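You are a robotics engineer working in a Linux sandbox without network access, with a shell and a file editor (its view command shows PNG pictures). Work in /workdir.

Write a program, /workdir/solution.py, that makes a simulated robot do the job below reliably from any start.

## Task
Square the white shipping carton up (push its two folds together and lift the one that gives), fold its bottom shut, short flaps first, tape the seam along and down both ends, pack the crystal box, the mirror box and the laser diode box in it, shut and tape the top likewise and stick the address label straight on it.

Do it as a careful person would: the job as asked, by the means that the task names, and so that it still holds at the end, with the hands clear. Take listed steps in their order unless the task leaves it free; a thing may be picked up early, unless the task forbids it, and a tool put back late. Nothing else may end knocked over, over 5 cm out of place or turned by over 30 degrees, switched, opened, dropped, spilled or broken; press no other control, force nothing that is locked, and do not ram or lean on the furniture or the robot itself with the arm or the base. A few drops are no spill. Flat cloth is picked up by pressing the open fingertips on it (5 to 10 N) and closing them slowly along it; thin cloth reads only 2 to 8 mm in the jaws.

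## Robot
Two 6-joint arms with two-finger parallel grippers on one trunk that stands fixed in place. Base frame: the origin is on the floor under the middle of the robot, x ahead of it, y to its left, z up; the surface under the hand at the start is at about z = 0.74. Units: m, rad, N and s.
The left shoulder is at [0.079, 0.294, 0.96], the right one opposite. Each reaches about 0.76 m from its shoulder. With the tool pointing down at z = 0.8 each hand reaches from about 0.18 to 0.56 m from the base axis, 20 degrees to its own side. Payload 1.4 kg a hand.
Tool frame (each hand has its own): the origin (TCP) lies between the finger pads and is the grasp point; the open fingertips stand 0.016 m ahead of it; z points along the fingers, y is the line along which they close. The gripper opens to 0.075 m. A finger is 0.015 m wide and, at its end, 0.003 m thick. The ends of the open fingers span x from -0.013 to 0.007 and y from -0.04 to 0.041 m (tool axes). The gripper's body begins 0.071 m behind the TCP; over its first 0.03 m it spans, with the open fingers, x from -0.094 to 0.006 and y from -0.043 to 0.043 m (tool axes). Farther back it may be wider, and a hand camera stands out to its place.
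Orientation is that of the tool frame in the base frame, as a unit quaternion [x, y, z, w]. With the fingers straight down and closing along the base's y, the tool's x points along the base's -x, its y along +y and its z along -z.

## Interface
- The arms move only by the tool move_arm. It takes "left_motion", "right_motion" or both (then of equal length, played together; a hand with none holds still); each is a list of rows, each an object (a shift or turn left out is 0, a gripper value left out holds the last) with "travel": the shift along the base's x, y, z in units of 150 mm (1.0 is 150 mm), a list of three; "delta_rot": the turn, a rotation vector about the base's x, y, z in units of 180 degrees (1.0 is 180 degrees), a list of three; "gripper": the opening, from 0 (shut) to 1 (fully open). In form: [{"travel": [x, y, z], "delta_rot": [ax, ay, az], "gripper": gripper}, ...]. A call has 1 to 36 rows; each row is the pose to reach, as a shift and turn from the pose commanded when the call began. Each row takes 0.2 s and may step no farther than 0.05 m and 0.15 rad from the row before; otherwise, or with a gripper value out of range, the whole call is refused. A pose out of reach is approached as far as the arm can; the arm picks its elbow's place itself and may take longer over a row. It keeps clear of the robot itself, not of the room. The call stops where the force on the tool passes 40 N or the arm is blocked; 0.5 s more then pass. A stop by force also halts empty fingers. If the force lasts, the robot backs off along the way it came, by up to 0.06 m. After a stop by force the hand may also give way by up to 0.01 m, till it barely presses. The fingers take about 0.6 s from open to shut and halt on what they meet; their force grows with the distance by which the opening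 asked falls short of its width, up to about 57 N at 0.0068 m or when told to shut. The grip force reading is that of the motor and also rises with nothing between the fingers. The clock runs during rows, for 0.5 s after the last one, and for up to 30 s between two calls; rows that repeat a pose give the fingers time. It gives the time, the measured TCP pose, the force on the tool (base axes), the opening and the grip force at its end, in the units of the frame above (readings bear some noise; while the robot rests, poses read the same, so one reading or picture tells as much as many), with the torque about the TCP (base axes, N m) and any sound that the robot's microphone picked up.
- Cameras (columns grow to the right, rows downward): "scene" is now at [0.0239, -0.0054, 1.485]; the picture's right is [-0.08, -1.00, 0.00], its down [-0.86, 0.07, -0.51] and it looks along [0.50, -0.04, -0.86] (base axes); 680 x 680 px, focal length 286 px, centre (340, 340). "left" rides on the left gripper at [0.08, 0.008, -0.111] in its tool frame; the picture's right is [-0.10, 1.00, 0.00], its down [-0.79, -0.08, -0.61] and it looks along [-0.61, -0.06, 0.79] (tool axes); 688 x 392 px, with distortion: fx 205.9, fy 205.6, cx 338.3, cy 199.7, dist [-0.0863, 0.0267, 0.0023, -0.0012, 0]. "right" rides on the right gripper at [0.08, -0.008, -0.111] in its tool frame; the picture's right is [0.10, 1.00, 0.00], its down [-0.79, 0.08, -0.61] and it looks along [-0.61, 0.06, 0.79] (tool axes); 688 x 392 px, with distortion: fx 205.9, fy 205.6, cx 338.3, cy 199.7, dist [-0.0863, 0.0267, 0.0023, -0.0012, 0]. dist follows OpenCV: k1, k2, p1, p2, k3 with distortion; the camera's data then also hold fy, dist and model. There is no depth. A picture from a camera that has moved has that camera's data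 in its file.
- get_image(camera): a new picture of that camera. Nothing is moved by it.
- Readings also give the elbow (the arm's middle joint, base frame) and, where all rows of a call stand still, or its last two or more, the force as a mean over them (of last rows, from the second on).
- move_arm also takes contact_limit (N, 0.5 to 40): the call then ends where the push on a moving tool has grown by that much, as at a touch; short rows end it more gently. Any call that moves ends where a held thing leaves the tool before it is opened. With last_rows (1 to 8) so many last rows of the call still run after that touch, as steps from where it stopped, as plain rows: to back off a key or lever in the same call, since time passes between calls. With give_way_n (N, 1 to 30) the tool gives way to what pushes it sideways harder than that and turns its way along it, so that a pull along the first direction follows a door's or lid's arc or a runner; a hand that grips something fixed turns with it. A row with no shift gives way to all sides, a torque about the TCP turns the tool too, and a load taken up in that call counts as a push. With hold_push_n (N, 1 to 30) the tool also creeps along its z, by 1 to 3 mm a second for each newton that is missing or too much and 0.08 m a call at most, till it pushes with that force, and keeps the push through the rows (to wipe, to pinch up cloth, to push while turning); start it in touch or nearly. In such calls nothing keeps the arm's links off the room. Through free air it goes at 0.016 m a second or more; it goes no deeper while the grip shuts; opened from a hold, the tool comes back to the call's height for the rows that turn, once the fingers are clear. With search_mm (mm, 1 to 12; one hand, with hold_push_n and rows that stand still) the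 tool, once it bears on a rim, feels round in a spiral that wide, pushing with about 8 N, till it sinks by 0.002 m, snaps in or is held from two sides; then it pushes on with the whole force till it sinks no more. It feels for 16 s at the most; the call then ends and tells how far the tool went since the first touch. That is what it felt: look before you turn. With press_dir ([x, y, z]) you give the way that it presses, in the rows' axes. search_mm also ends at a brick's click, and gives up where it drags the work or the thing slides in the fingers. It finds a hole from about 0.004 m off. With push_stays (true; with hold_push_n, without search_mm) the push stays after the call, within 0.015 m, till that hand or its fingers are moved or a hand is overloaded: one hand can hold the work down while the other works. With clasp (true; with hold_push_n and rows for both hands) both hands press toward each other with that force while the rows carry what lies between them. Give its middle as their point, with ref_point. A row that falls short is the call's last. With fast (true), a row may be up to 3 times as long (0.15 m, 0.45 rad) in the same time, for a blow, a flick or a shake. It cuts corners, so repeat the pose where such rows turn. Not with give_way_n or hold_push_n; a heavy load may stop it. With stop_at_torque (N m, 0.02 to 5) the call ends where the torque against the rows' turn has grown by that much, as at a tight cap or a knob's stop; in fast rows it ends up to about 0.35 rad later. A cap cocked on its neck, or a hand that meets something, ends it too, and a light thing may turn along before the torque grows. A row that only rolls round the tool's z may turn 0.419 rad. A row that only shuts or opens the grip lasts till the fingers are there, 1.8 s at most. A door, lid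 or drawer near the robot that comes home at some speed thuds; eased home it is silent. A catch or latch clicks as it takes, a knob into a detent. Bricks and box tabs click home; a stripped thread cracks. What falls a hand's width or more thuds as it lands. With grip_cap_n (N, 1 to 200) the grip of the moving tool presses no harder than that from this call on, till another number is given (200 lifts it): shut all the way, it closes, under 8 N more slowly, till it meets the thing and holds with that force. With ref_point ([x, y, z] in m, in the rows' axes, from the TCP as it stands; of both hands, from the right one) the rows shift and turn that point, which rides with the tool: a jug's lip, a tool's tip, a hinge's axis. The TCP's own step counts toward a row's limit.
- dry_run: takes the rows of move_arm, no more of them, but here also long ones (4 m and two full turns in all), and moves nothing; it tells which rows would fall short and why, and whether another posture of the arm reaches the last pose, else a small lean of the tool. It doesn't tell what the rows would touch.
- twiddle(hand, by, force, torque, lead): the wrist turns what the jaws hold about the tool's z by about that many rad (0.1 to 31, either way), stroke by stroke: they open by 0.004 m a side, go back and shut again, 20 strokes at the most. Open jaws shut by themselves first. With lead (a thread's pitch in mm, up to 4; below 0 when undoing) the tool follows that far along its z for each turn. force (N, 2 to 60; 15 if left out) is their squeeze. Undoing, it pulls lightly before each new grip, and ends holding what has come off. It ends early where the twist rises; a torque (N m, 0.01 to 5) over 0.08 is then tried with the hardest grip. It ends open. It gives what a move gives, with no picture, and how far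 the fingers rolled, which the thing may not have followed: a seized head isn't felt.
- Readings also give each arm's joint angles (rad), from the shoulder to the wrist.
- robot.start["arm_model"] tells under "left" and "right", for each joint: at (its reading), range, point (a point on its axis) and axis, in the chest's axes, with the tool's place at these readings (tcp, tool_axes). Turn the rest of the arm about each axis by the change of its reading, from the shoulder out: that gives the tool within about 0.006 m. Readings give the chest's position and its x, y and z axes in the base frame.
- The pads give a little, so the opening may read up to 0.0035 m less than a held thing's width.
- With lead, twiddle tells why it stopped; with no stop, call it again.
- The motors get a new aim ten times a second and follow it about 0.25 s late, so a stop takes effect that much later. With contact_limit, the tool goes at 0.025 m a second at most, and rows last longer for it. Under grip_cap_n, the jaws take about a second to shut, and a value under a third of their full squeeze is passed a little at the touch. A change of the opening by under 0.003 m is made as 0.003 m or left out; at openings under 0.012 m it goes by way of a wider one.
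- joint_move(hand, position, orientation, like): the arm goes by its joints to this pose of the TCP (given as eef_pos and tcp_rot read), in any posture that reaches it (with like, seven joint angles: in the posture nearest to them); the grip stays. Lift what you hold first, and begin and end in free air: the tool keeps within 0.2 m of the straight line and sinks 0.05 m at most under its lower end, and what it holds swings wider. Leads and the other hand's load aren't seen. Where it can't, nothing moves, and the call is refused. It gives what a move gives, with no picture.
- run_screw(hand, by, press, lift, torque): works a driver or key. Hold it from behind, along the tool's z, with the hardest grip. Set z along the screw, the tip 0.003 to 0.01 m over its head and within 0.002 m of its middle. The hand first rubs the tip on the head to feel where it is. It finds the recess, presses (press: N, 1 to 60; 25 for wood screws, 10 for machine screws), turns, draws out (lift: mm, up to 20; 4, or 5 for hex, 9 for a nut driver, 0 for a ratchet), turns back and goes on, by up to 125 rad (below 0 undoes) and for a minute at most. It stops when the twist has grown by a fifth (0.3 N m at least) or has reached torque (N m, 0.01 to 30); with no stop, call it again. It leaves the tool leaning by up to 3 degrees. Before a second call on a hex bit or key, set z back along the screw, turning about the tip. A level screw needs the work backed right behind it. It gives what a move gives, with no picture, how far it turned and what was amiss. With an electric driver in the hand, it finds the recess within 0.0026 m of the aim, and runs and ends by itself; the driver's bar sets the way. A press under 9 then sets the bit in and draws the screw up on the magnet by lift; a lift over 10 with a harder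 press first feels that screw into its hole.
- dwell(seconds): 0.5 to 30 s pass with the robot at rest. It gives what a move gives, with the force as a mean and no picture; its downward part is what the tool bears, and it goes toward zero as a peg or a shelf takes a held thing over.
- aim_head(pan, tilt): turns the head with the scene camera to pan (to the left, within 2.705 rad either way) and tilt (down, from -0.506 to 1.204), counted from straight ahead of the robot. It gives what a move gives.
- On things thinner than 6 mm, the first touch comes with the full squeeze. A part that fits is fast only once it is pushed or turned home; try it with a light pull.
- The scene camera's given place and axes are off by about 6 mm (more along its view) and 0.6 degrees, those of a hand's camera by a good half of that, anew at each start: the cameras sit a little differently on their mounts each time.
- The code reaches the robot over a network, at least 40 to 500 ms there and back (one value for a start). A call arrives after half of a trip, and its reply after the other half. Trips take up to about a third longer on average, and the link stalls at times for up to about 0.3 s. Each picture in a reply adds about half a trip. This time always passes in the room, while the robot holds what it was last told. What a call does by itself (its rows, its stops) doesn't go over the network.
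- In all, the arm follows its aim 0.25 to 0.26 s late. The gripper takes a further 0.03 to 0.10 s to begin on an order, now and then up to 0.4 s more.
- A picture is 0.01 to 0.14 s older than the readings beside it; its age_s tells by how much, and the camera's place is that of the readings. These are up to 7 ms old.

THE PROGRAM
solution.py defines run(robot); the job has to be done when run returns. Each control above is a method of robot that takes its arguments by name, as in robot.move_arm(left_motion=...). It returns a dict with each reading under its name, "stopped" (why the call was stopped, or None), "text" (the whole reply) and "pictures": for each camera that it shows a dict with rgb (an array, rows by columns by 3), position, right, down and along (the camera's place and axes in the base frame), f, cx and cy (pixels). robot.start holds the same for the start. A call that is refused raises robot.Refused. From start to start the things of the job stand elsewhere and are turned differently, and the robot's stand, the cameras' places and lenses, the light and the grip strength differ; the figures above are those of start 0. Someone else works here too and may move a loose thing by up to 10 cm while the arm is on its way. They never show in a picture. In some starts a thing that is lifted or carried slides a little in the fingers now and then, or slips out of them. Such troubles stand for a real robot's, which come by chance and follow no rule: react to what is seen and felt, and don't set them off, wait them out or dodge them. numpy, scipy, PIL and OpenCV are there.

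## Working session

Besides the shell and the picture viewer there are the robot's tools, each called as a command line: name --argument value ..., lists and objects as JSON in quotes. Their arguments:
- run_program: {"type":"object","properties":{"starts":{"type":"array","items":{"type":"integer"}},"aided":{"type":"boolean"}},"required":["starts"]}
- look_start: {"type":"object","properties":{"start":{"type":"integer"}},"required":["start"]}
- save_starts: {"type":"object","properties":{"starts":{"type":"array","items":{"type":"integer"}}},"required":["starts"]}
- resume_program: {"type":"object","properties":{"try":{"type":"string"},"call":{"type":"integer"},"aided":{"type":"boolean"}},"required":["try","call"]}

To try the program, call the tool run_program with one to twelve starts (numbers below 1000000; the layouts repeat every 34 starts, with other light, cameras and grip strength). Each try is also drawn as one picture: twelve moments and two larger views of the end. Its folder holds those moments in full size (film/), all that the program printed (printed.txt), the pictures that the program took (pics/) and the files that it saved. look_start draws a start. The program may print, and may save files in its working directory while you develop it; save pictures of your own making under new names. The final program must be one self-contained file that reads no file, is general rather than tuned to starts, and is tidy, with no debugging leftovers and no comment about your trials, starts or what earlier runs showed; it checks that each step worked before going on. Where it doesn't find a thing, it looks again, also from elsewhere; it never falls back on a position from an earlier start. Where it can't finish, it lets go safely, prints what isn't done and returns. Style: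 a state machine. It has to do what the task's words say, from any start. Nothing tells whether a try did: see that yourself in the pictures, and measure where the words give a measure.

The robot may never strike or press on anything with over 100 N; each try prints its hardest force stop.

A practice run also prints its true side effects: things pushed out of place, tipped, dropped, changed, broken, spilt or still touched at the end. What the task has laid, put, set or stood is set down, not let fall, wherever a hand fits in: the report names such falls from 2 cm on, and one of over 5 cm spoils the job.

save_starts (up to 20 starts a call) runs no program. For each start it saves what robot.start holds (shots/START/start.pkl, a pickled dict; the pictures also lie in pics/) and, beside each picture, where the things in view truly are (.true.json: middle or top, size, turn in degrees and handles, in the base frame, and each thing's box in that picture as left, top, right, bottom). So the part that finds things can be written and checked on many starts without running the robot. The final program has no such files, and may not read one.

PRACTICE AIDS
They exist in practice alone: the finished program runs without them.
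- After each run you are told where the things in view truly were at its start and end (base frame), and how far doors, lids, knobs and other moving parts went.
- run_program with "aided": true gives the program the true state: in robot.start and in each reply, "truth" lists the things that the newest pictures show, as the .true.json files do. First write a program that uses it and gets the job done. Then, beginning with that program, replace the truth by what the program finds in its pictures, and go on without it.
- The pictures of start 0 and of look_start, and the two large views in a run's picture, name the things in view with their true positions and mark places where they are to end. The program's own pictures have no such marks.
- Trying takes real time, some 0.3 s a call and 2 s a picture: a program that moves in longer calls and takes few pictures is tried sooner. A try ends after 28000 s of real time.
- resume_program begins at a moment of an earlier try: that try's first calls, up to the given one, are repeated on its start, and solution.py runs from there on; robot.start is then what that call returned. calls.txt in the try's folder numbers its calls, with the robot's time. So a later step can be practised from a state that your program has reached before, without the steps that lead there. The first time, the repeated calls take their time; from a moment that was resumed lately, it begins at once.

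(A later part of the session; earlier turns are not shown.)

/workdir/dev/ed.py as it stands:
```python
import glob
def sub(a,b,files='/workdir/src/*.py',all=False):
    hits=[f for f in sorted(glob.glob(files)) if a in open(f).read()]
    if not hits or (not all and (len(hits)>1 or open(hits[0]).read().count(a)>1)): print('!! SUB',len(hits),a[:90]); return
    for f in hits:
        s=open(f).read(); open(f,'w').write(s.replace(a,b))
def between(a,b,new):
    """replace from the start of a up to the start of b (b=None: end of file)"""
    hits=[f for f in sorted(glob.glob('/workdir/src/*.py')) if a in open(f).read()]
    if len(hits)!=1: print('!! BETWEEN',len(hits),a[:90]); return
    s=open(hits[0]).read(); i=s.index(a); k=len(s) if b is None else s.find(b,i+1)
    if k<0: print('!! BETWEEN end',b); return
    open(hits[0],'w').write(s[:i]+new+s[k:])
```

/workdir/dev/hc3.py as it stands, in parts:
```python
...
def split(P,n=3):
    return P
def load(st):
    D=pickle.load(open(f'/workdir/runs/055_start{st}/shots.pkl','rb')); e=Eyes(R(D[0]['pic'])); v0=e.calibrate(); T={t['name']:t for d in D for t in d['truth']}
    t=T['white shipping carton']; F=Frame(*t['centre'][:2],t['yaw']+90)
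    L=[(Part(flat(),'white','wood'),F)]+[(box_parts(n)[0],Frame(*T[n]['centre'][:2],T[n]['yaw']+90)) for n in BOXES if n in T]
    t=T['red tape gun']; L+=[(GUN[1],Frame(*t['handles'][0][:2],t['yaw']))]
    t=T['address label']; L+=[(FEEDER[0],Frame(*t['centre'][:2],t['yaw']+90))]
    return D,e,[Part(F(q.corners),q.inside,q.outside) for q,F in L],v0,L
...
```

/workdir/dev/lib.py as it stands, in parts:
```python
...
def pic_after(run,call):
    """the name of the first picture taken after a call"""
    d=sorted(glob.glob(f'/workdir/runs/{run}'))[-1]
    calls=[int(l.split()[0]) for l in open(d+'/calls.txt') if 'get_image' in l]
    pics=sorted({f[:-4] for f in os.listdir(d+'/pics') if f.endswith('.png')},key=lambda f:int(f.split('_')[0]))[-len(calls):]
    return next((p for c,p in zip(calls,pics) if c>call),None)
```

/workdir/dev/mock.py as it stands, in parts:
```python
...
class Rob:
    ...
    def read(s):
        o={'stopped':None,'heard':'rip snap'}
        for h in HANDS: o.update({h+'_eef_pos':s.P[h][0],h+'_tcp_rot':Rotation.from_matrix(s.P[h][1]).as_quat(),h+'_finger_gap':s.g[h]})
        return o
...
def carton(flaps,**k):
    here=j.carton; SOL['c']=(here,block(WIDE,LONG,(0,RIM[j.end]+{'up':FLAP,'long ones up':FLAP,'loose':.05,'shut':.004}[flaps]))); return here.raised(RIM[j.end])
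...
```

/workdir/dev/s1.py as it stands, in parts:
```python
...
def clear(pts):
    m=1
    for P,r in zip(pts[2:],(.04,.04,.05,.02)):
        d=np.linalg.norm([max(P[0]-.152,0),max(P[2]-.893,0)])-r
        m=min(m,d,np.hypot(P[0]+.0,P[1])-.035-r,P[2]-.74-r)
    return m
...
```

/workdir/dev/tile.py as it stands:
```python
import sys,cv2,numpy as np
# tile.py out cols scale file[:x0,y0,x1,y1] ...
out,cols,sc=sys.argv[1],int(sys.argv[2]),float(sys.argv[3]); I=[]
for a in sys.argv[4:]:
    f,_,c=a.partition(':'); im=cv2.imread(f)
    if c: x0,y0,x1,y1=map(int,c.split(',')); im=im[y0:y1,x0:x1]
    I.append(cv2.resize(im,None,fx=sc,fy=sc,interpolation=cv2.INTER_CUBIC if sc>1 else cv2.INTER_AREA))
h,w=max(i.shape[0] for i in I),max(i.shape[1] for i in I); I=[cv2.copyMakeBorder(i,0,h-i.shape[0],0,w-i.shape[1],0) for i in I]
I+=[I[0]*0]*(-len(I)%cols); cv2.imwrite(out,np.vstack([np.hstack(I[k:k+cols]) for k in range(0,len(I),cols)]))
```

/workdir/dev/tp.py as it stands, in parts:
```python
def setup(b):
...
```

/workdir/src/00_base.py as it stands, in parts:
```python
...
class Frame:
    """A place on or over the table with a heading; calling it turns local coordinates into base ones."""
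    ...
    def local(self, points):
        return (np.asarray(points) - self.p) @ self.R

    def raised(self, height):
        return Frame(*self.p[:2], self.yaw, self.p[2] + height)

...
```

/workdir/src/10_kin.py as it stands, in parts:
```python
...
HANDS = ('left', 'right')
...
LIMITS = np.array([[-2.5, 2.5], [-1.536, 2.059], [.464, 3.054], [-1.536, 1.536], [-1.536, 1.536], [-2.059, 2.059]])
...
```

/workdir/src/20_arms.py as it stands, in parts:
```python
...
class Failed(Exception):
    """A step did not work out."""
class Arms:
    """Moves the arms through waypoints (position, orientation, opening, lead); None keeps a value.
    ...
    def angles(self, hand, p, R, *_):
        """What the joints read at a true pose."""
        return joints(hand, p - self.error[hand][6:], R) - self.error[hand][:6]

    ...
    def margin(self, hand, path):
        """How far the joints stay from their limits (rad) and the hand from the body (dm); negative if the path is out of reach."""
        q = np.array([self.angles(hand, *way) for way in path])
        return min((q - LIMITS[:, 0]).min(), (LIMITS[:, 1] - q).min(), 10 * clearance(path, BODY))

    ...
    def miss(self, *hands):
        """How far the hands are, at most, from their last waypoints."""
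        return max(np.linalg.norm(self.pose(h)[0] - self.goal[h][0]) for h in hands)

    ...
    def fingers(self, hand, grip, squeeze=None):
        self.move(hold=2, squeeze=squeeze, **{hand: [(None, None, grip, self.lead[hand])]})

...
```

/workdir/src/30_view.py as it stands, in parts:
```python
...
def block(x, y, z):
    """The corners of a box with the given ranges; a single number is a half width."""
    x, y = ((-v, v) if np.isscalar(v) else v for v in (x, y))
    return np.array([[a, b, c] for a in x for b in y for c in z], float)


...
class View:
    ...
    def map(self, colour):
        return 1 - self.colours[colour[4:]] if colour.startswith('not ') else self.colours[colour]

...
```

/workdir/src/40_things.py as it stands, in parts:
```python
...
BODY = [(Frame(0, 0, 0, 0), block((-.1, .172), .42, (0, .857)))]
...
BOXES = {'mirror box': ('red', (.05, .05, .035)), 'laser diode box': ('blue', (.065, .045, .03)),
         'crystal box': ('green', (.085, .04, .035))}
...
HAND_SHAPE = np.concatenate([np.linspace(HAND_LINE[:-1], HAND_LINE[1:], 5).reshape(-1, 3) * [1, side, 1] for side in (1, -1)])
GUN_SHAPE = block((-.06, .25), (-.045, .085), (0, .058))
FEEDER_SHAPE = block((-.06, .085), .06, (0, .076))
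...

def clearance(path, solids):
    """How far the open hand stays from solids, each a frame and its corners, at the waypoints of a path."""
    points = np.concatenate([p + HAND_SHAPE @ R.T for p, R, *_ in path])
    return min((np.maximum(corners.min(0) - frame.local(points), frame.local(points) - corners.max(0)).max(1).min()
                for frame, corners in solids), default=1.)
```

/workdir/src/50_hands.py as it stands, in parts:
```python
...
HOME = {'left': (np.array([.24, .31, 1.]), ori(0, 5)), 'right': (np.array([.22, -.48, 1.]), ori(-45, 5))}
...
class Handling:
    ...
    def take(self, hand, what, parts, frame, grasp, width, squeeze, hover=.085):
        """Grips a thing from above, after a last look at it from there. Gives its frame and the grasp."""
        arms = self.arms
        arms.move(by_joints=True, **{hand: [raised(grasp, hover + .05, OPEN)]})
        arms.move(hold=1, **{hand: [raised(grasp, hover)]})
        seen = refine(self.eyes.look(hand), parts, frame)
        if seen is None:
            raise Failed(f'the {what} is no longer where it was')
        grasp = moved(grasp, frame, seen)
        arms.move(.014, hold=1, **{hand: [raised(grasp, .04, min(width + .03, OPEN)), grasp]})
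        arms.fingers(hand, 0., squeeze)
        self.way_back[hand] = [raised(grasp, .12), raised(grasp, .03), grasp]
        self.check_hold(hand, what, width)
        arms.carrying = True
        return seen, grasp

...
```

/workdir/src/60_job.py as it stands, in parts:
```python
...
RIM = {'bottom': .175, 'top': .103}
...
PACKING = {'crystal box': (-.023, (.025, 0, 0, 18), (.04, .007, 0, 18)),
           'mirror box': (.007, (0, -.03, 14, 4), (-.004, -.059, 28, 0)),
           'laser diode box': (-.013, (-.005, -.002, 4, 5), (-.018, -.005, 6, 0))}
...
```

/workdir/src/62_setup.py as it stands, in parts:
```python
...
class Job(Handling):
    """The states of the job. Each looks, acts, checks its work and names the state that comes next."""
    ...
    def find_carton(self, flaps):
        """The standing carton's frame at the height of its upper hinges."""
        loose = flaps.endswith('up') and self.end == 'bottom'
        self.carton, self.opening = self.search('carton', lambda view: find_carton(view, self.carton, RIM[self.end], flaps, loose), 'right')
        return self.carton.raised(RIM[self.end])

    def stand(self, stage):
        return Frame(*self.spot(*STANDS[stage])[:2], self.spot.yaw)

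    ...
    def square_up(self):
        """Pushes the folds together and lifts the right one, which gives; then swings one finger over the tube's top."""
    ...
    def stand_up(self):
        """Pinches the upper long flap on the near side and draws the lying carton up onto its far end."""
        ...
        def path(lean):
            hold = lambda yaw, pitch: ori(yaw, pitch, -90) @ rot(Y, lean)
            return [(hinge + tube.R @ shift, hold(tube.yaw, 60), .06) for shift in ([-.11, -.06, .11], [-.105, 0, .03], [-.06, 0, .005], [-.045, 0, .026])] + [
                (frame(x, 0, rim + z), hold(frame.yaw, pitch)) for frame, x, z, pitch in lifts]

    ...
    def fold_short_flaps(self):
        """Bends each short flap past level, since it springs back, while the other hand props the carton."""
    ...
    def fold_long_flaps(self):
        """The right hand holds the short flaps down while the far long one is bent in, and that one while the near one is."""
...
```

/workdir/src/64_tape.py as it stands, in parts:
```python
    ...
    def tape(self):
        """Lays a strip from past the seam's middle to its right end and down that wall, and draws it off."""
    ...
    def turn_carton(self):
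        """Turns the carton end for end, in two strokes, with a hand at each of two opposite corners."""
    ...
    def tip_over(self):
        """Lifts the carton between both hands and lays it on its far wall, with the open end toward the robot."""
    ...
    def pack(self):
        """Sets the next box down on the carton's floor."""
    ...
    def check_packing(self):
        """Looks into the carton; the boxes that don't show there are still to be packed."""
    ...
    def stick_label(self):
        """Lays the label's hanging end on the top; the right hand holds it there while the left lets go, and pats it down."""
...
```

```bash
cd /workdir && python3 - <<'E'
exec(open('dev/lib.py').read())
import subprocess
L=[]
for run,c in (('127_start59',360),('127_start59',390),('117_start51',374),('111_start43',324)):
    n=pic_after(run,c); print(run,n); L.append(f'runs/{run}/pics/{n}.png')
subprocess.run(['python3','dev/tile.py','/tmp/a.png','2','1']+L)
E
grep -A9 "^== pack" runs/127_start59/log.txt | grep "find_box\|find_carton\|room" | cut -c1-90 | head -12; ls runs/127_start59/film
```

```text
127_start59 397_left
127_start59 427_left
117_start51 413_left
111_start43 362_left
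  ? find_carton 0.103 up False ('(0.384,-0.071,2.3)', 90.0) T(0.232,-0.079,182.0)
  ? find_box crystal box (0.421,0.187,162.3) T(0.232,-0.079,182.0)
    room 0.019217233153051093
  ? find_carton 0.103 up False ('(0.384,-0.071,2.1)', 90.0) T(0.232,-0.079,182.0)
  ? find_box mirror box (0.549,0.171,58.3) T(0.232,-0.079,182.0)
    room 0.009699918567328505
  ? find_carton 0.103 up False ('(0.373,-0.090,4.9)', 90.0) T(0.220,-0.106,185.0)
  ? find_carton 0.103 up False ('(0.395,-0.074,0.8)', 90.0) T(0.242,-0.078,181.0)
  ? find_box mirror box (0.557,0.168,61.4) T(0.242,-0.078,181.0)
    room 0.025695075403721762
  ? find_carton 0.103 up False ('(0.395,-0.074,0.8)', 90.0) T(0.242,-0.078,181.0)
  ? find_box laser diode box (0.499,0.272,111.0) T(0.242,-0.078,181.0)
00_0s.png
01_301s.png
02_526s.png
03_720s.png
04_820s.png
05_976s.png
06_1127s.png
07_1172s.png
08_1255s.png
09_1289s.png
10_1309s.png
11_1399s.png
```

View /tmp/a.png

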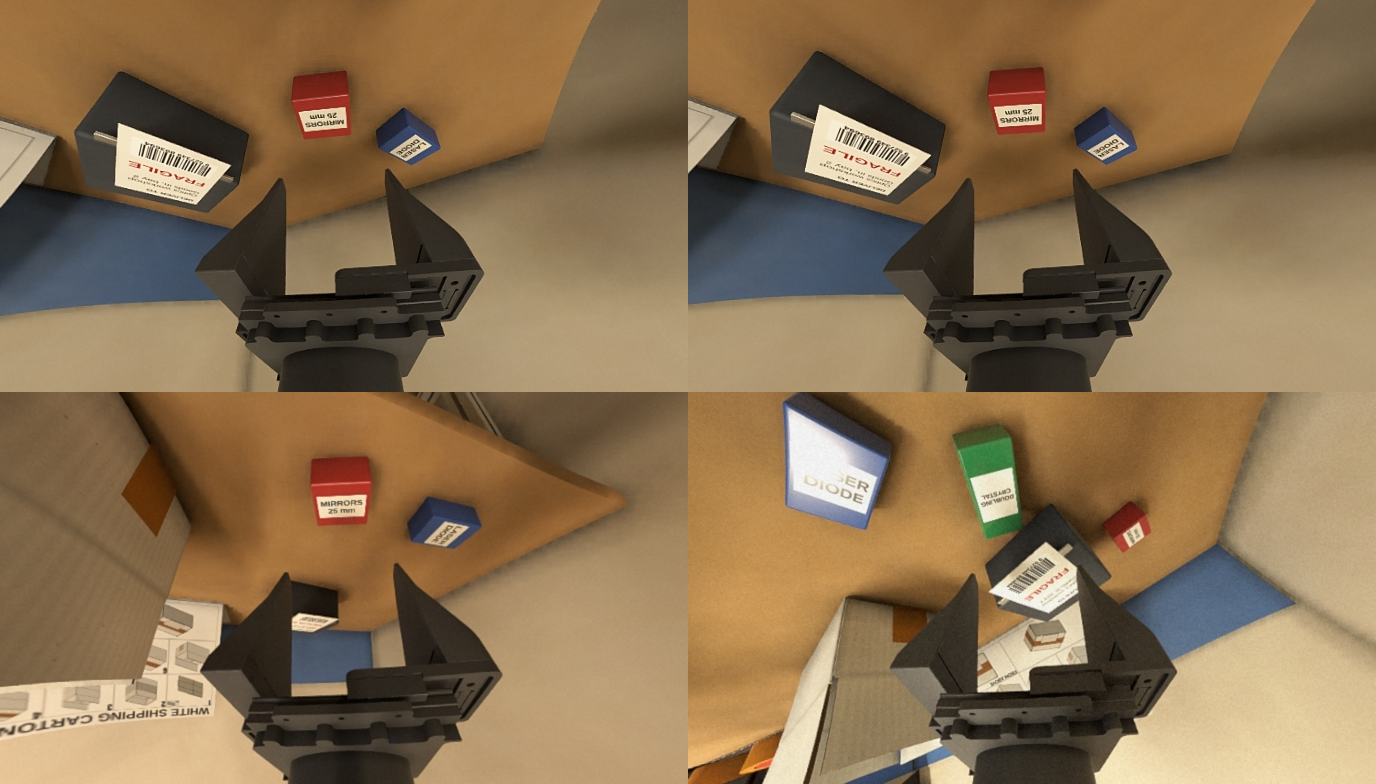

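```bash
cd /workdir && grep "find_box mirror" runs/117_start51/log.txt | cut -c1-60; python3 - <<'E'
import sys; sys.path.insert(0,'dev')
from ed import *
sub('''def clearance(path, solids):
    """How far the open hand stays from solids, each a frame and its corners, at the waypoints of a path."""
    points = np.concatenate([p + HAND_SHAPE @ R.T for p, R, *_ in path])''','''def clearance(path, solids):
    """How far the open hand stays from solids, each a frame and its corners, at the waypoints of a path."""
    shape = HAND_SHAPE if solids is BODY else np.r_[HAND_SHAPE, CAMERA_SHAPE]
    points = np.concatenate([p + shape @ R.T for p, R, *_ in path])''')
sub("GUN_SHAPE = block(","CAMERA_SHAPE = np.array([[x, y, z] for x, z in ((.097, -.098), (.118, -.122), (.085, -.15)) for y in (-.03, 0, .03)])\nGUN_SHAPE = block(")
sub('''        arms.fingers(hand, 0., squeeze)
        self.way_back''','''        if arms.miss(hand) > .016:
            raise Failed(f'something is in the way to the {what}')
        arms.fingers(hand, 0., squeeze)
        self.way_back''')
E
grep -h "take:8[34][0-9]<" runs/1[12]7*/log.txt | grep -o "take:[0-9]*<[a-z_]*:[0-9]* [lr] e\[[^]]*\]" | awk -F'[][]' '{split($2,a,","); d=sqrt(a[1]^2+a[2]^2+a[3]^2); if(d>8)print $0, d}' | head -20
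```

```text
  ? find_box mirror box (0.363,0.199,22.7) T(0.450,0.009,29.
  ? find_box mirror box (0.363,0.199,22.9) T(0.239,-0.072,18
  ? find_box mirror box (0.389,0.126,22.7) T(0.239,-0.072,18
take:840<take_box:1027 l e[5,5,10] 12.2474
take:840<take_box:1027 l e[2,6,5] 8.06226
take:845<take_box:1027 l e[16,-10,14] 23.4947
take:839<take_box:1027 l e[-2,-6,5] 8.06226
take:842<take_box:1030 l e[-9,-1,0] 9.05539
take:848<take_box:1030 l e[36,-13,67] 77.1622
take:849<take_box:1030 l e[10,-3,15] 18.2757
take:848<take_box:1030 l e[15,-14,64] 67.2086
take:849<take_box:1030 l e[20,-15,62] 66.8506
```

```bash
cd /workdir && ls shots/2/pics shots/33/pics; python3 dev/tile.py /tmp/a.png 2 1.4 shots/2/pics/000_scene.png:90,60,680,520 shots/33/pics/000_scene.png:90,60,680,520; python3 - <<'E'
import json,glob,pickle
for n in (2,33):
    S=pickle.load(open(f'/workdir/shots/{n}/start.pkl','rb')); print(n,S['head pan, tilt'],S['left_eef_pos'],S['right_eef_pos'])
    seen=set()
    for f in glob.glob(f'/workdir/shots/{n}/pics/*.true.json'):
        j=json.load(open(f)); j=j if isinstance(j,list) else j.get('things',j.get('truth'))
        for t in j:
            if t['name'] not in seen and ('flap' not in t['name'] and 'inside' not in t['name']): seen.add(t['name']); print('  ',t['name'],t['centre'],t.get('yaw'),t.get('size'))
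E
```

```text
shots/2/pics:
000_left.json
000_left.png
000_left.true.json
000_right.json
000_right.png
000_right.true.json
000_scene.json
000_scene.png
000_scene.true.json

shots/33/pics:
000_left.json
000_left.png
000_left.true.json
000_right.json
000_right.png
000_right.true.json
000_scene.json
000_scene.png
000_scene.true.json
2 [-0.246, 1.019] [0.2721, 0.0321, 0.9558] [0.3091, -0.2938, 0.955]
   crystal box [0.487, 0.108, 0.757] 2.0 [0.04, 0.085, 0.035]
   mirror box [0.476, -0.053, 0.757] -175.0 [0.05, 0.05, 0.035]
   laser diode box [0.346, -0.086, 0.755] -66.0 [0.045, 0.065, 0.03]
   address label [0.57, -0.101, 0.815] -139.0 [0.076, 0.114, 0.0]
   white shipping carton back wall [0.347, -0.41, 0.751] None None
   white shipping carton left wall [0.471, -0.273, 0.748] None None
   label feeder [0.587, -0.12, 0.777] -139.0 [0.12, 0.118, 0.075]
   leaflet [0.446, -0.637, 0.873] -136.0 [0.42, 0.193, 0.265]
33 [-0.229, 1.033] [0.322, 0.088, 0.956] [0.3063, -0.2492, 0.9547]
   crystal box [0.469, -0.038, 0.757] -64.0 [0.04, 0.085, 0.035]
   mirror box [0.407, 0.016, 0.757] 141.0 [0.05, 0.05, 0.035]
   laser diode box [0.551, 0.163, 0.755] 34.0 [0.045, 0.065, 0.03]
   address label [0.615, -0.052, 0.815] -114.0 [0.076, 0.114, 0.0]
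   white shipping carton back wall [0.23, -0.258, 0.751] None None
   white shipping carton left wall [0.404, -0.195, 0.748] None None
   red tape gun [0.175, -0.482, 0.769] -16.0 [0.307, 0.125, 0.058]
   leaflet [0.54, -0.514, 0.873] -135.0 [0.42, 0.193, 0.265]
```

View /tmp/a.png

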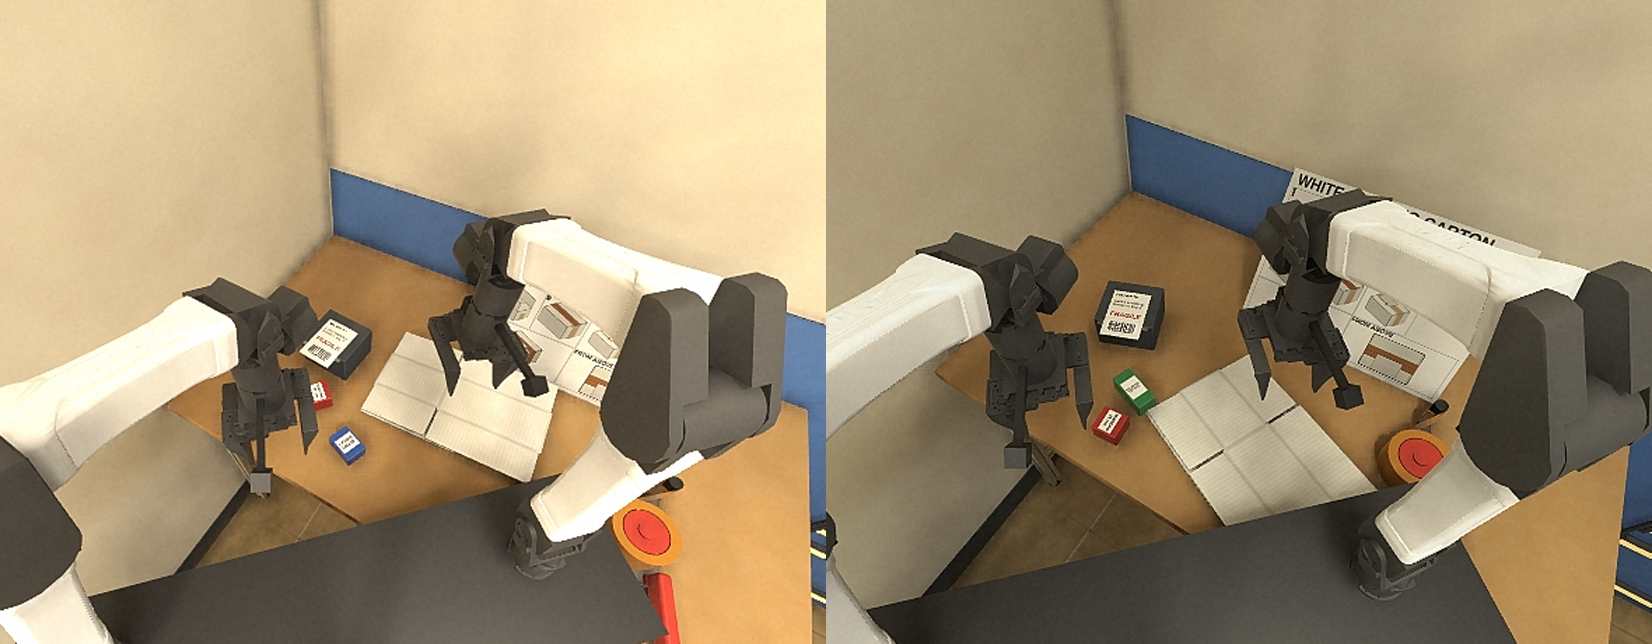

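```bash
cd /workdir && cat dev/mock.py dev/mock_extra.py | cut -c1-260; cat dev/tables.py | cut -c1-200 | head -30
```

```text
"""kinematic check of states: mock.py state[,state..] [end] [dx dy dyaw]"""
import glob,sys
exec(''.join(open(f).read() for f in sorted(glob.glob('/workdir/src/[0-9]*.py'))))
def hand_points(g):
    P=[]
    for z in np.linspace(.016,-.071,9):
        t=np.interp(-z,[-.016,.02,.055,.071],[.003,.0095,.027,.027]); f=np.interp(-z,[-.016,.02,.071],[-.01,-.042,-.094])
        P+=[[x,s*(g/2+y),z] for x in np.linspace(f,.006,5) for s in (1,-1) for y in (0,t)]
    P+=[[x,y,z] for x in np.linspace(-.094,.006,6) for y in np.linspace(-.043,.043,5) for z in (-.071,-.1)]
    P+=[[-.044+.043*cos(a),.043*sin(a),z] for a in range(0,360,30) for z in np.arange(-.2,-.1,.02)]
    P+=[[x,y,z] for x in np.linspace(0,.095,6) for y in (-.02,.02) for z in (-.1,-.13)]
    return np.array(P)
def arm_points(h,p,R,g):
    q=joints(h,p,R); A=turn(q[0]*Z); fore=q[1]+q[2]-ELBOW_SET; el=shoulder(h)+A@[.02+UPPER_ARM*np.sin(q[1]),0,UPPER_ARM*np.cos(q[1])]; w=el+A@[FOREARM*np.sin(fore),0,FOREARM*np.cos(fore)]; c=p-R@WRIST_TO_TCP
    B=[a+t*(b-a)+.035*d for a,b in ((el,w),(w,c)) for t in np.linspace(0,1,6) for d in np.r_[np.eye(3),-np.eye(3)]]
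    if h=='right' and g==0 and HELD[0]: B=np.r_[B,p+(j.held[0]+GP@j.held[1].T)@R.T]
    return np.r_[p+hand_points(g)@R.T,B]
HELD=[0]; GP=np.r_[disc(.13,.029,.0525,(.005,.053)),disc(.2345,-.0325,.0125,(.005,.053)),block((-.058,.07),.011,(.013,.041))]
log=lambda *a:None
_tg,_lg=Job.take_gun,Job.let_go
def tg(s,*a): HELD[0]=0; o=_tg(s,*a); HELD[0]=1; return o
def lg(s,*a): HELD[0]=0; _lg(s,*a)
Job.take_gun,Job.let_go=tg,lg
def dist(P,f,c):
    L=f.local(P); d=np.maximum(c.min(0)-L,L-c.max(0)); return np.where(d.max(1)>0,np.linalg.norm(np.maximum(d,0),axis=1),d.max(1))
class Rob:
    Refused=KeyError
    def __init__(s):
        s.P={h:HOME[h] for h in HANDS}; s.g={h:OPEN for h in HANDS}; s.start=s.read(); s.rows=[]
    def read(s):
        o={'stopped':None,'heard':'rip snap'}
        for h in HANDS: o.update({h+'_eef_pos':s.P[h][0],h+'_tcp_rot':Rotation.from_matrix(s.P[h][1]).as_quat(),h+'_finger_gap':s.g[h]})
        return o
    def dry_run(s,**k): return {}
    def dwell(s,**k): return s.read()
    def move_arm(s,**k):
        P0=dict(s.P)
        for i in range(max(len(k.get(h+'_motion',[])) for h in HANDS)):
            for h in HANDS:
                if h+'_motion' in k:
                    r=k[h+'_motion'][i]; s.P[h]=(P0[h][0]+.15*np.array(r['travel']),turn(np.pi*np.array(r['delta_rot']))@P0[h][1]); s.g[h]=r.get('gripper',s.g[h]/OPEN)*OPEN
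            s.rows.append((dict(s.P),dict(s.g)))
        return s.read()
A=sys.argv; R_=Rob(); j=Job(R_); j.end=A[2] if len(A)>2 else 'bottom'; d=[float(v) for v in A[3:6]] or [0,0,0]
here=Frame(j.spot.p[0]+d[0],j.spot.p[1]+d[1],d[2]); j.carton=here; j.label=Frame(.45,.225,1); j.gun=j.gun_place=j.gun_home=Frame(.4,-.46,-110)
j.boxes={n:Frame(.3+.1*i,.3,0) for i,n in enumerate(BOXES)}
import os
if os.environ.get('SET'): exec(os.environ['SET'])
if not os.environ.get('LEAD'): sag_=sag; pushing=lambda h,w,*a:w
SOL={}; OUT=[]; JN={}
def tube(): SOL['c']=(here,lying_parts(j.end=='top')[0].corners); return here,88.
def carton(flaps,**k):
    here=j.carton; SOL['c']=(here,block(WIDE,LONG,(0,RIM[j.end]+{'up':FLAP,'long ones up':FLAP,'loose':.05,'shut':.004}[flaps]))); return here.raised(RIM[j.end])
j.holds=lambda h:j.way_back[h] is not None; j.arms.miss=lambda *a:0; j.find_tube=tube; j.find_carton=carton; j.check_hold=lambda *a:None
j.search=lambda what,*a:{'flat carton':Frame(*here(0,-FLAT_SHIFT)[:2],here.yaw),'tape gun':j.gun,'address label':j.label}.get(what) or j.boxes[what]
j.eyes.look=lambda *a:None; refine=lambda v,p,f,*a:f
for f in glob.glob('/workdir/dev/mock_extra.py'): exec(open(f).read())
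_mv=Arms.move
def mv(s,*a,**k):
    R_.rows=[]; _mv(s,*a,**k); f=sys._getframe(1)
    while not isinstance(f.f_locals.get('self'),Handling): f=f.f_back
    w=f'{f.f_code.co_name}:{f.f_lineno}'; o={}
    for h in HANDS:
        if h in k:
            pts=[arm_points(h,*P[h],g[h]) for P,g in R_.rows]; m=[s.margin(h,[P[h]]) for P,g in R_.rows[::2]]+[s.margin(h,[s.goal[h]])]
            c=[dist(x,*SOL['c']).min() for x in pts] if SOL else [1]
            Q=np.array([s.angles(h,*P[h]) for P,g in R_.rows]+[s.angles(h,*s.goal[h])]); D=np.r_[(Q-LIMITS[:,0]).min(0),(LIMITS[:,1]-Q).min(0)]; JN[w,h]=min(JN.get((w,h),(9,'')),(D.min(),['sw','li','el','pi','ya','ro'][D.argmin()%6]+'-+'[D.argmin()//6]))
            o[h]=[np.degrees(min(m)),1e3*min(c),1e3*c[-1],1e3*min(x[:,2].min() for x in pts)-740,1e3*min(dist(x,j.label,F.corners).min() for x in pts for F in FEEDER)]
    P,g=R_.rows[-1]; a,b=(arm_points(h,*P[h],g[h])[::2] for h in HANDS); hh=np.linalg.norm(a[:,None]-b,axis=2).min()*1e3
    if OUT and OUT[-1][0]==w:
        for h in o: OUT[-1][1][h]=np.minimum(OUT[-1][1].get(h,o[h]),o[h])
        OUT[-1][2]=min(hh,OUT[-1][2])
    else: OUT.append([w,o,hh])
Arms.move=mv
for st in A[1].split(','): getattr(j,st)()
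print('margin, carton(min,end), table, feeder')
import os
for w,o,hh in OUT:
  if os.environ.get('ALL') or hh<40 or any(v[0]<12 or min(v[3:])<15 for v in o.values()): print(w,*[h[0]+str([int(min(x,99)) for x in v]).replace(' ','')+(JN[w,h][1] if v[0]<12 else '') for h,v in o.items()],f'hh{hh:.0f}' if hh<40 else '')
refit_held=lambda v,p,t,h:h
_push=j.arms.push; j.arms.push=lambda h,*a: np.array([0,0,-3.]) if a else _push(h)
shows_inside=lambda v,c,n:n==next(k for k in PACKING if k in j.boxes)
_ca=j.carton_at
if not os.environ.get('CA'):
    def ca(st,fl,*a): j.carton=Frame(*j.stand(st).pose+d); return j.find_carton(fl)
    j.carton_at=ca
j.draw_test=lambda: j.draw_carton(j.stand('packing').raised(RIM[j.end]),j.stand('top').raised(RIM[j.end]))
j.shove_test=lambda: j.shove_carton(j.stand('packing').raised(RIM[j.end]),j.stand('top').raised(RIM[j.end]))
exec(open('/workdir/dev/core.py').read()); exec(open('/workdir/dev/cam.py').read())
import pickle,json
from PIL import Image
from scipy.optimize import minimize
out={}
W=Image.new('RGB',(1680,1000))
for i in range(34):
    s=pickle.load(open(f'shots/{i}/start.pkl','rb')); c=Cam(s['pictures']['scene'])
    im=c.rectify([1.1,.8,.74],[0,-.005,0],[-.005,0,0],380,290).astype(float)+1
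    r,g,b=im.transpose(2,0,1); t=(b/r<.56)&(g/r<.82)&(g/r>.55)&(r>90)
    W.paste(Image.fromarray(im.clip(0,255).astype('uint8')).resize((280,166)),((i%6)*280,(i//6)*166))
    w=np.where(t,1.,np.where((b/r>1.2)|((b/r>.6)&(r>100)&(b/r<.8))|((r<90)&(b/r<.7)),-1,0)).astype(np.float32)
    def sc(p):
        R=rot(Z,p[2])[:2,:2]; P=np.array([[0,.6],[.7,.6],[.7,-.6],[0,-.6]])@R.T+p[:2]
        m=np.zeros(w.shape,np.uint8); cv2.fillConvexPoly(m,(np.c_[.8-P[:,1],1.1-P[:,0]]/.005*16).astype(np.int32),1,shift=4); return -(w*m).sum()
    best=min((minimize(sc,p0,method='Nelder-Mead',options=dict(initial_simplex=p0+np.r_[np.zeros((1,3)),np.diag([.05,.05,5])],xatol=.002,fatol=2)) for p0 in (np.array([.22,-.15,0]),np.array([.1,-.25,-
    T={t['name']:t for f in ('scene','left','right') for t in json.load(open(f'shots/{i}/pics/000_{f}.true.json'))['things']}
    out[i]=best; print(i,best.round(3),*[(k[:5],T[k]['centre'][:2],T[k]['yaw']) for k in ('red tape gun','leaflet') if k in T])
W.save('pics/a.png'); pickle.dump(out,open('dev/tables.pkl','wb'))
```

```bash
cd /workdir && cat > dev/spots.py <<'E'
"""margins of all states for a spot; waypoints only"""
import glob,sys,os
exec(''.join(open(f).read() for f in sorted(glob.glob('/workdir/src/[0-9]*.py'))))
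exec('def hand_points'+open('/workdir/dev/mock.py').read().split('def hand_points')[1].split('log=lambda')[0])
log=lambda *a:None; refine=lambda v,p,f,*a:f; refit_held=lambda v,p,t,h:h; shows_inside=lambda v,c,n:n==next(k for k in PACKING if k in j.boxes)
def dist(P,f,c):
    L=f.local(P); d=np.maximum(c.min(0)-L,L-c.max(0)); return np.where(d.max(1)>0,np.linalg.norm(np.maximum(d,0),axis=1),d.max(1))
REC={}; PTS=[]; NAMES=['sw','li','el','pi','ya','ro']
def mv(s,speed=0,spin=0,hold=0,by_joints=False,squeeze=None,**paths):
    f=sys._getframe(1)
    while not isinstance(f.f_locals.get('self'),Handling): f=f.f_back
    w=f'{f.f_code.co_name}:{f.f_lineno}'
    for h,path in paths.items():
        for way in path:
            p,R,g,lead=(*way,*(None,None,None,np.zeros(6))[len(way):]); p=s.goal[h][0] if p is None else np.asarray(p,float); R=s.goal[h][1] if R is None else R
            s.goal[h]=(p,R); s.grip[h]=s.grip[h] if g is None else g
            if f.f_code.co_name=='home': continue
            q=s.angles(h,p,R); D=np.degrees(np.r_[q-LIMITS[:,0],LIMITS[:,1]-q]); b=clearance([(p,R)],BODY)*1e3
            m=min((D.min(),NAMES[D.argmin()%6]+'-+'[D.argmin()//6]),(b,'body')); k=(w,j.end[0],h[0]); REC[k]=min(REC.get(k,(99,'')),m)
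            PTS.append((k,h,p,R,s.grip[h] or 0))
Arms.move=mv; Arms.pose=lambda s,h:s.goal[h]; Arms.slacken=lambda s,*h:None; Arms.resync=lambda s,*h,**k:None; Arms.rest=lambda s,t:None
Arms.track=lambda s,*a,again=0,**p:mv(s,**p); Arms.miss=lambda s,*h:0; Arms.push=lambda s,h,*a:np.array([0,0,-3.]); Arms.gap=lambda s,h:.001; Arms._passes_body=lambda *a:True
_e=Arms.easiest
def easiest(s,hand,paths,solids=()): return sorted(paths,key=lambda path:-min(s.margin(hand,path)/.11,clearance(path,solids)/.008,1.))[0]
Arms.easiest=easiest
class Rob:
    Refused=KeyError; start={}
    for h in HANDS: start.update({h+'_eef_pos':HOME[h][0],h+'_tcp_rot':Rotation.from_matrix(HOME[h][1]).as_quat()})
def scan(x,y,yaw,gun=None,label=Frame(.5,.2,0),setup=None):
    global j
    REC.clear(); PTS.clear(); j=Job(Rob); j.spot=Frame(x,y,yaw); j.label=label
    j.gun=j.gun_place=j.gun_home=gun or Frame(*j.spot(-.01,-.36)[:2],yaw-110)
    j.boxes={n:Frame(.3+.1*i,.3,0) for i,n in enumerate(BOXES)}; j.check_hold=lambda *a:None; j.find_gun=lambda:j.gun; j.take_label=lambda:None
    j.holds=lambda h:j.way_back[h] is not None; j.find_tube=lambda or_flat=False:(j.stand('packing') if j.end=='top' else Frame(*j.spot(.005,.008)[:2],yaw),0 if or_flat else 90.)
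    j.find_carton=lambda f:j.carton.raised(RIM[j.end]); j.search=lambda what,*a:j.boxes[what]; j.eyes.look=lambda *a:None; j.drag_gun=lambda *a:None
    j.gun_path=lambda parts,paths:j.arms.easiest('right',paths)
    def ca(st,fl,*a): j.carton=j.stand(st); return j.find_carton(fl)
    j.carton_at=ca
    if setup: setup(j)
    j.square_up(); j.stand_up()
    for end in ('bottom','top'):
        j.strips=0; j.fold_short_flaps(); j.fold_long_flaps(); j.tape(); j.turn_carton(); j.turn_carton(); j.strips=1; j.tape()
        if end=='bottom':
            j.tip_over(); j.end='top'; j.stand_up()
            for n in PACKING: j.pack(); j.check_packing()
    j.stick_label()
    return dict(REC)
def worse(r,base,lim=4,tol=2): return {k:v for k,v in r.items() if v[0]<min(base.get(k,(99,))[0]-tol,lim) and not k[0].startswith('take')}
if __name__=='__main__':
    base=scan(.41,-.105,0); print('base',[(k,round(v[0]),v[1]) for k,v in base.items() if v[0]<5])
    for a in sys.argv[1:]:
        W=worse(scan(*map(float,a.split(','))),base); S={}
        for k,v in W.items(): kk=k[0].split(':')[0][:9]+'.'+k[1]+k[2]+v[1]; S[kk]=min(S.get(kk,99),round(v[0]))
        print(a,' '.join(f'{k}{v}' for k,v in S.items()))
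E
time python3 dev/spots.py .39,-.105,0 .37,-.105,0 .35,-.105,0 .37,-.13,-8 .36,-.16,-10 .36,-.16,-20 .36,-.19,-25 .34,-.14,-15 .38,-.17,-30 .34,-.1,-20 .34,-.18,-35
```

```text
Traceback (most recent call last):
  File "/workdir/dev/spots.py", line 50, in <module>
    base=scan(.41,-.105,0); print('base',[(k,round(v[0]),v[1]) for k,v in base.items() if v[0]<5])
  File "/workdir/dev/spots.py", line 45, in scan
    for n in PACKING: j.pack(); j.check_packing()
                      ~~~~~~^^
  File "<string>", line 1610, in pack
  File "<string>", line 1074, in set_aside
  File "<string>", line 786, in free_table
AttributeError: 'NoneType' object has no attribute 'rgb'

real	0m0.689s
user	0m0.752s
sys	0m0.064s
```

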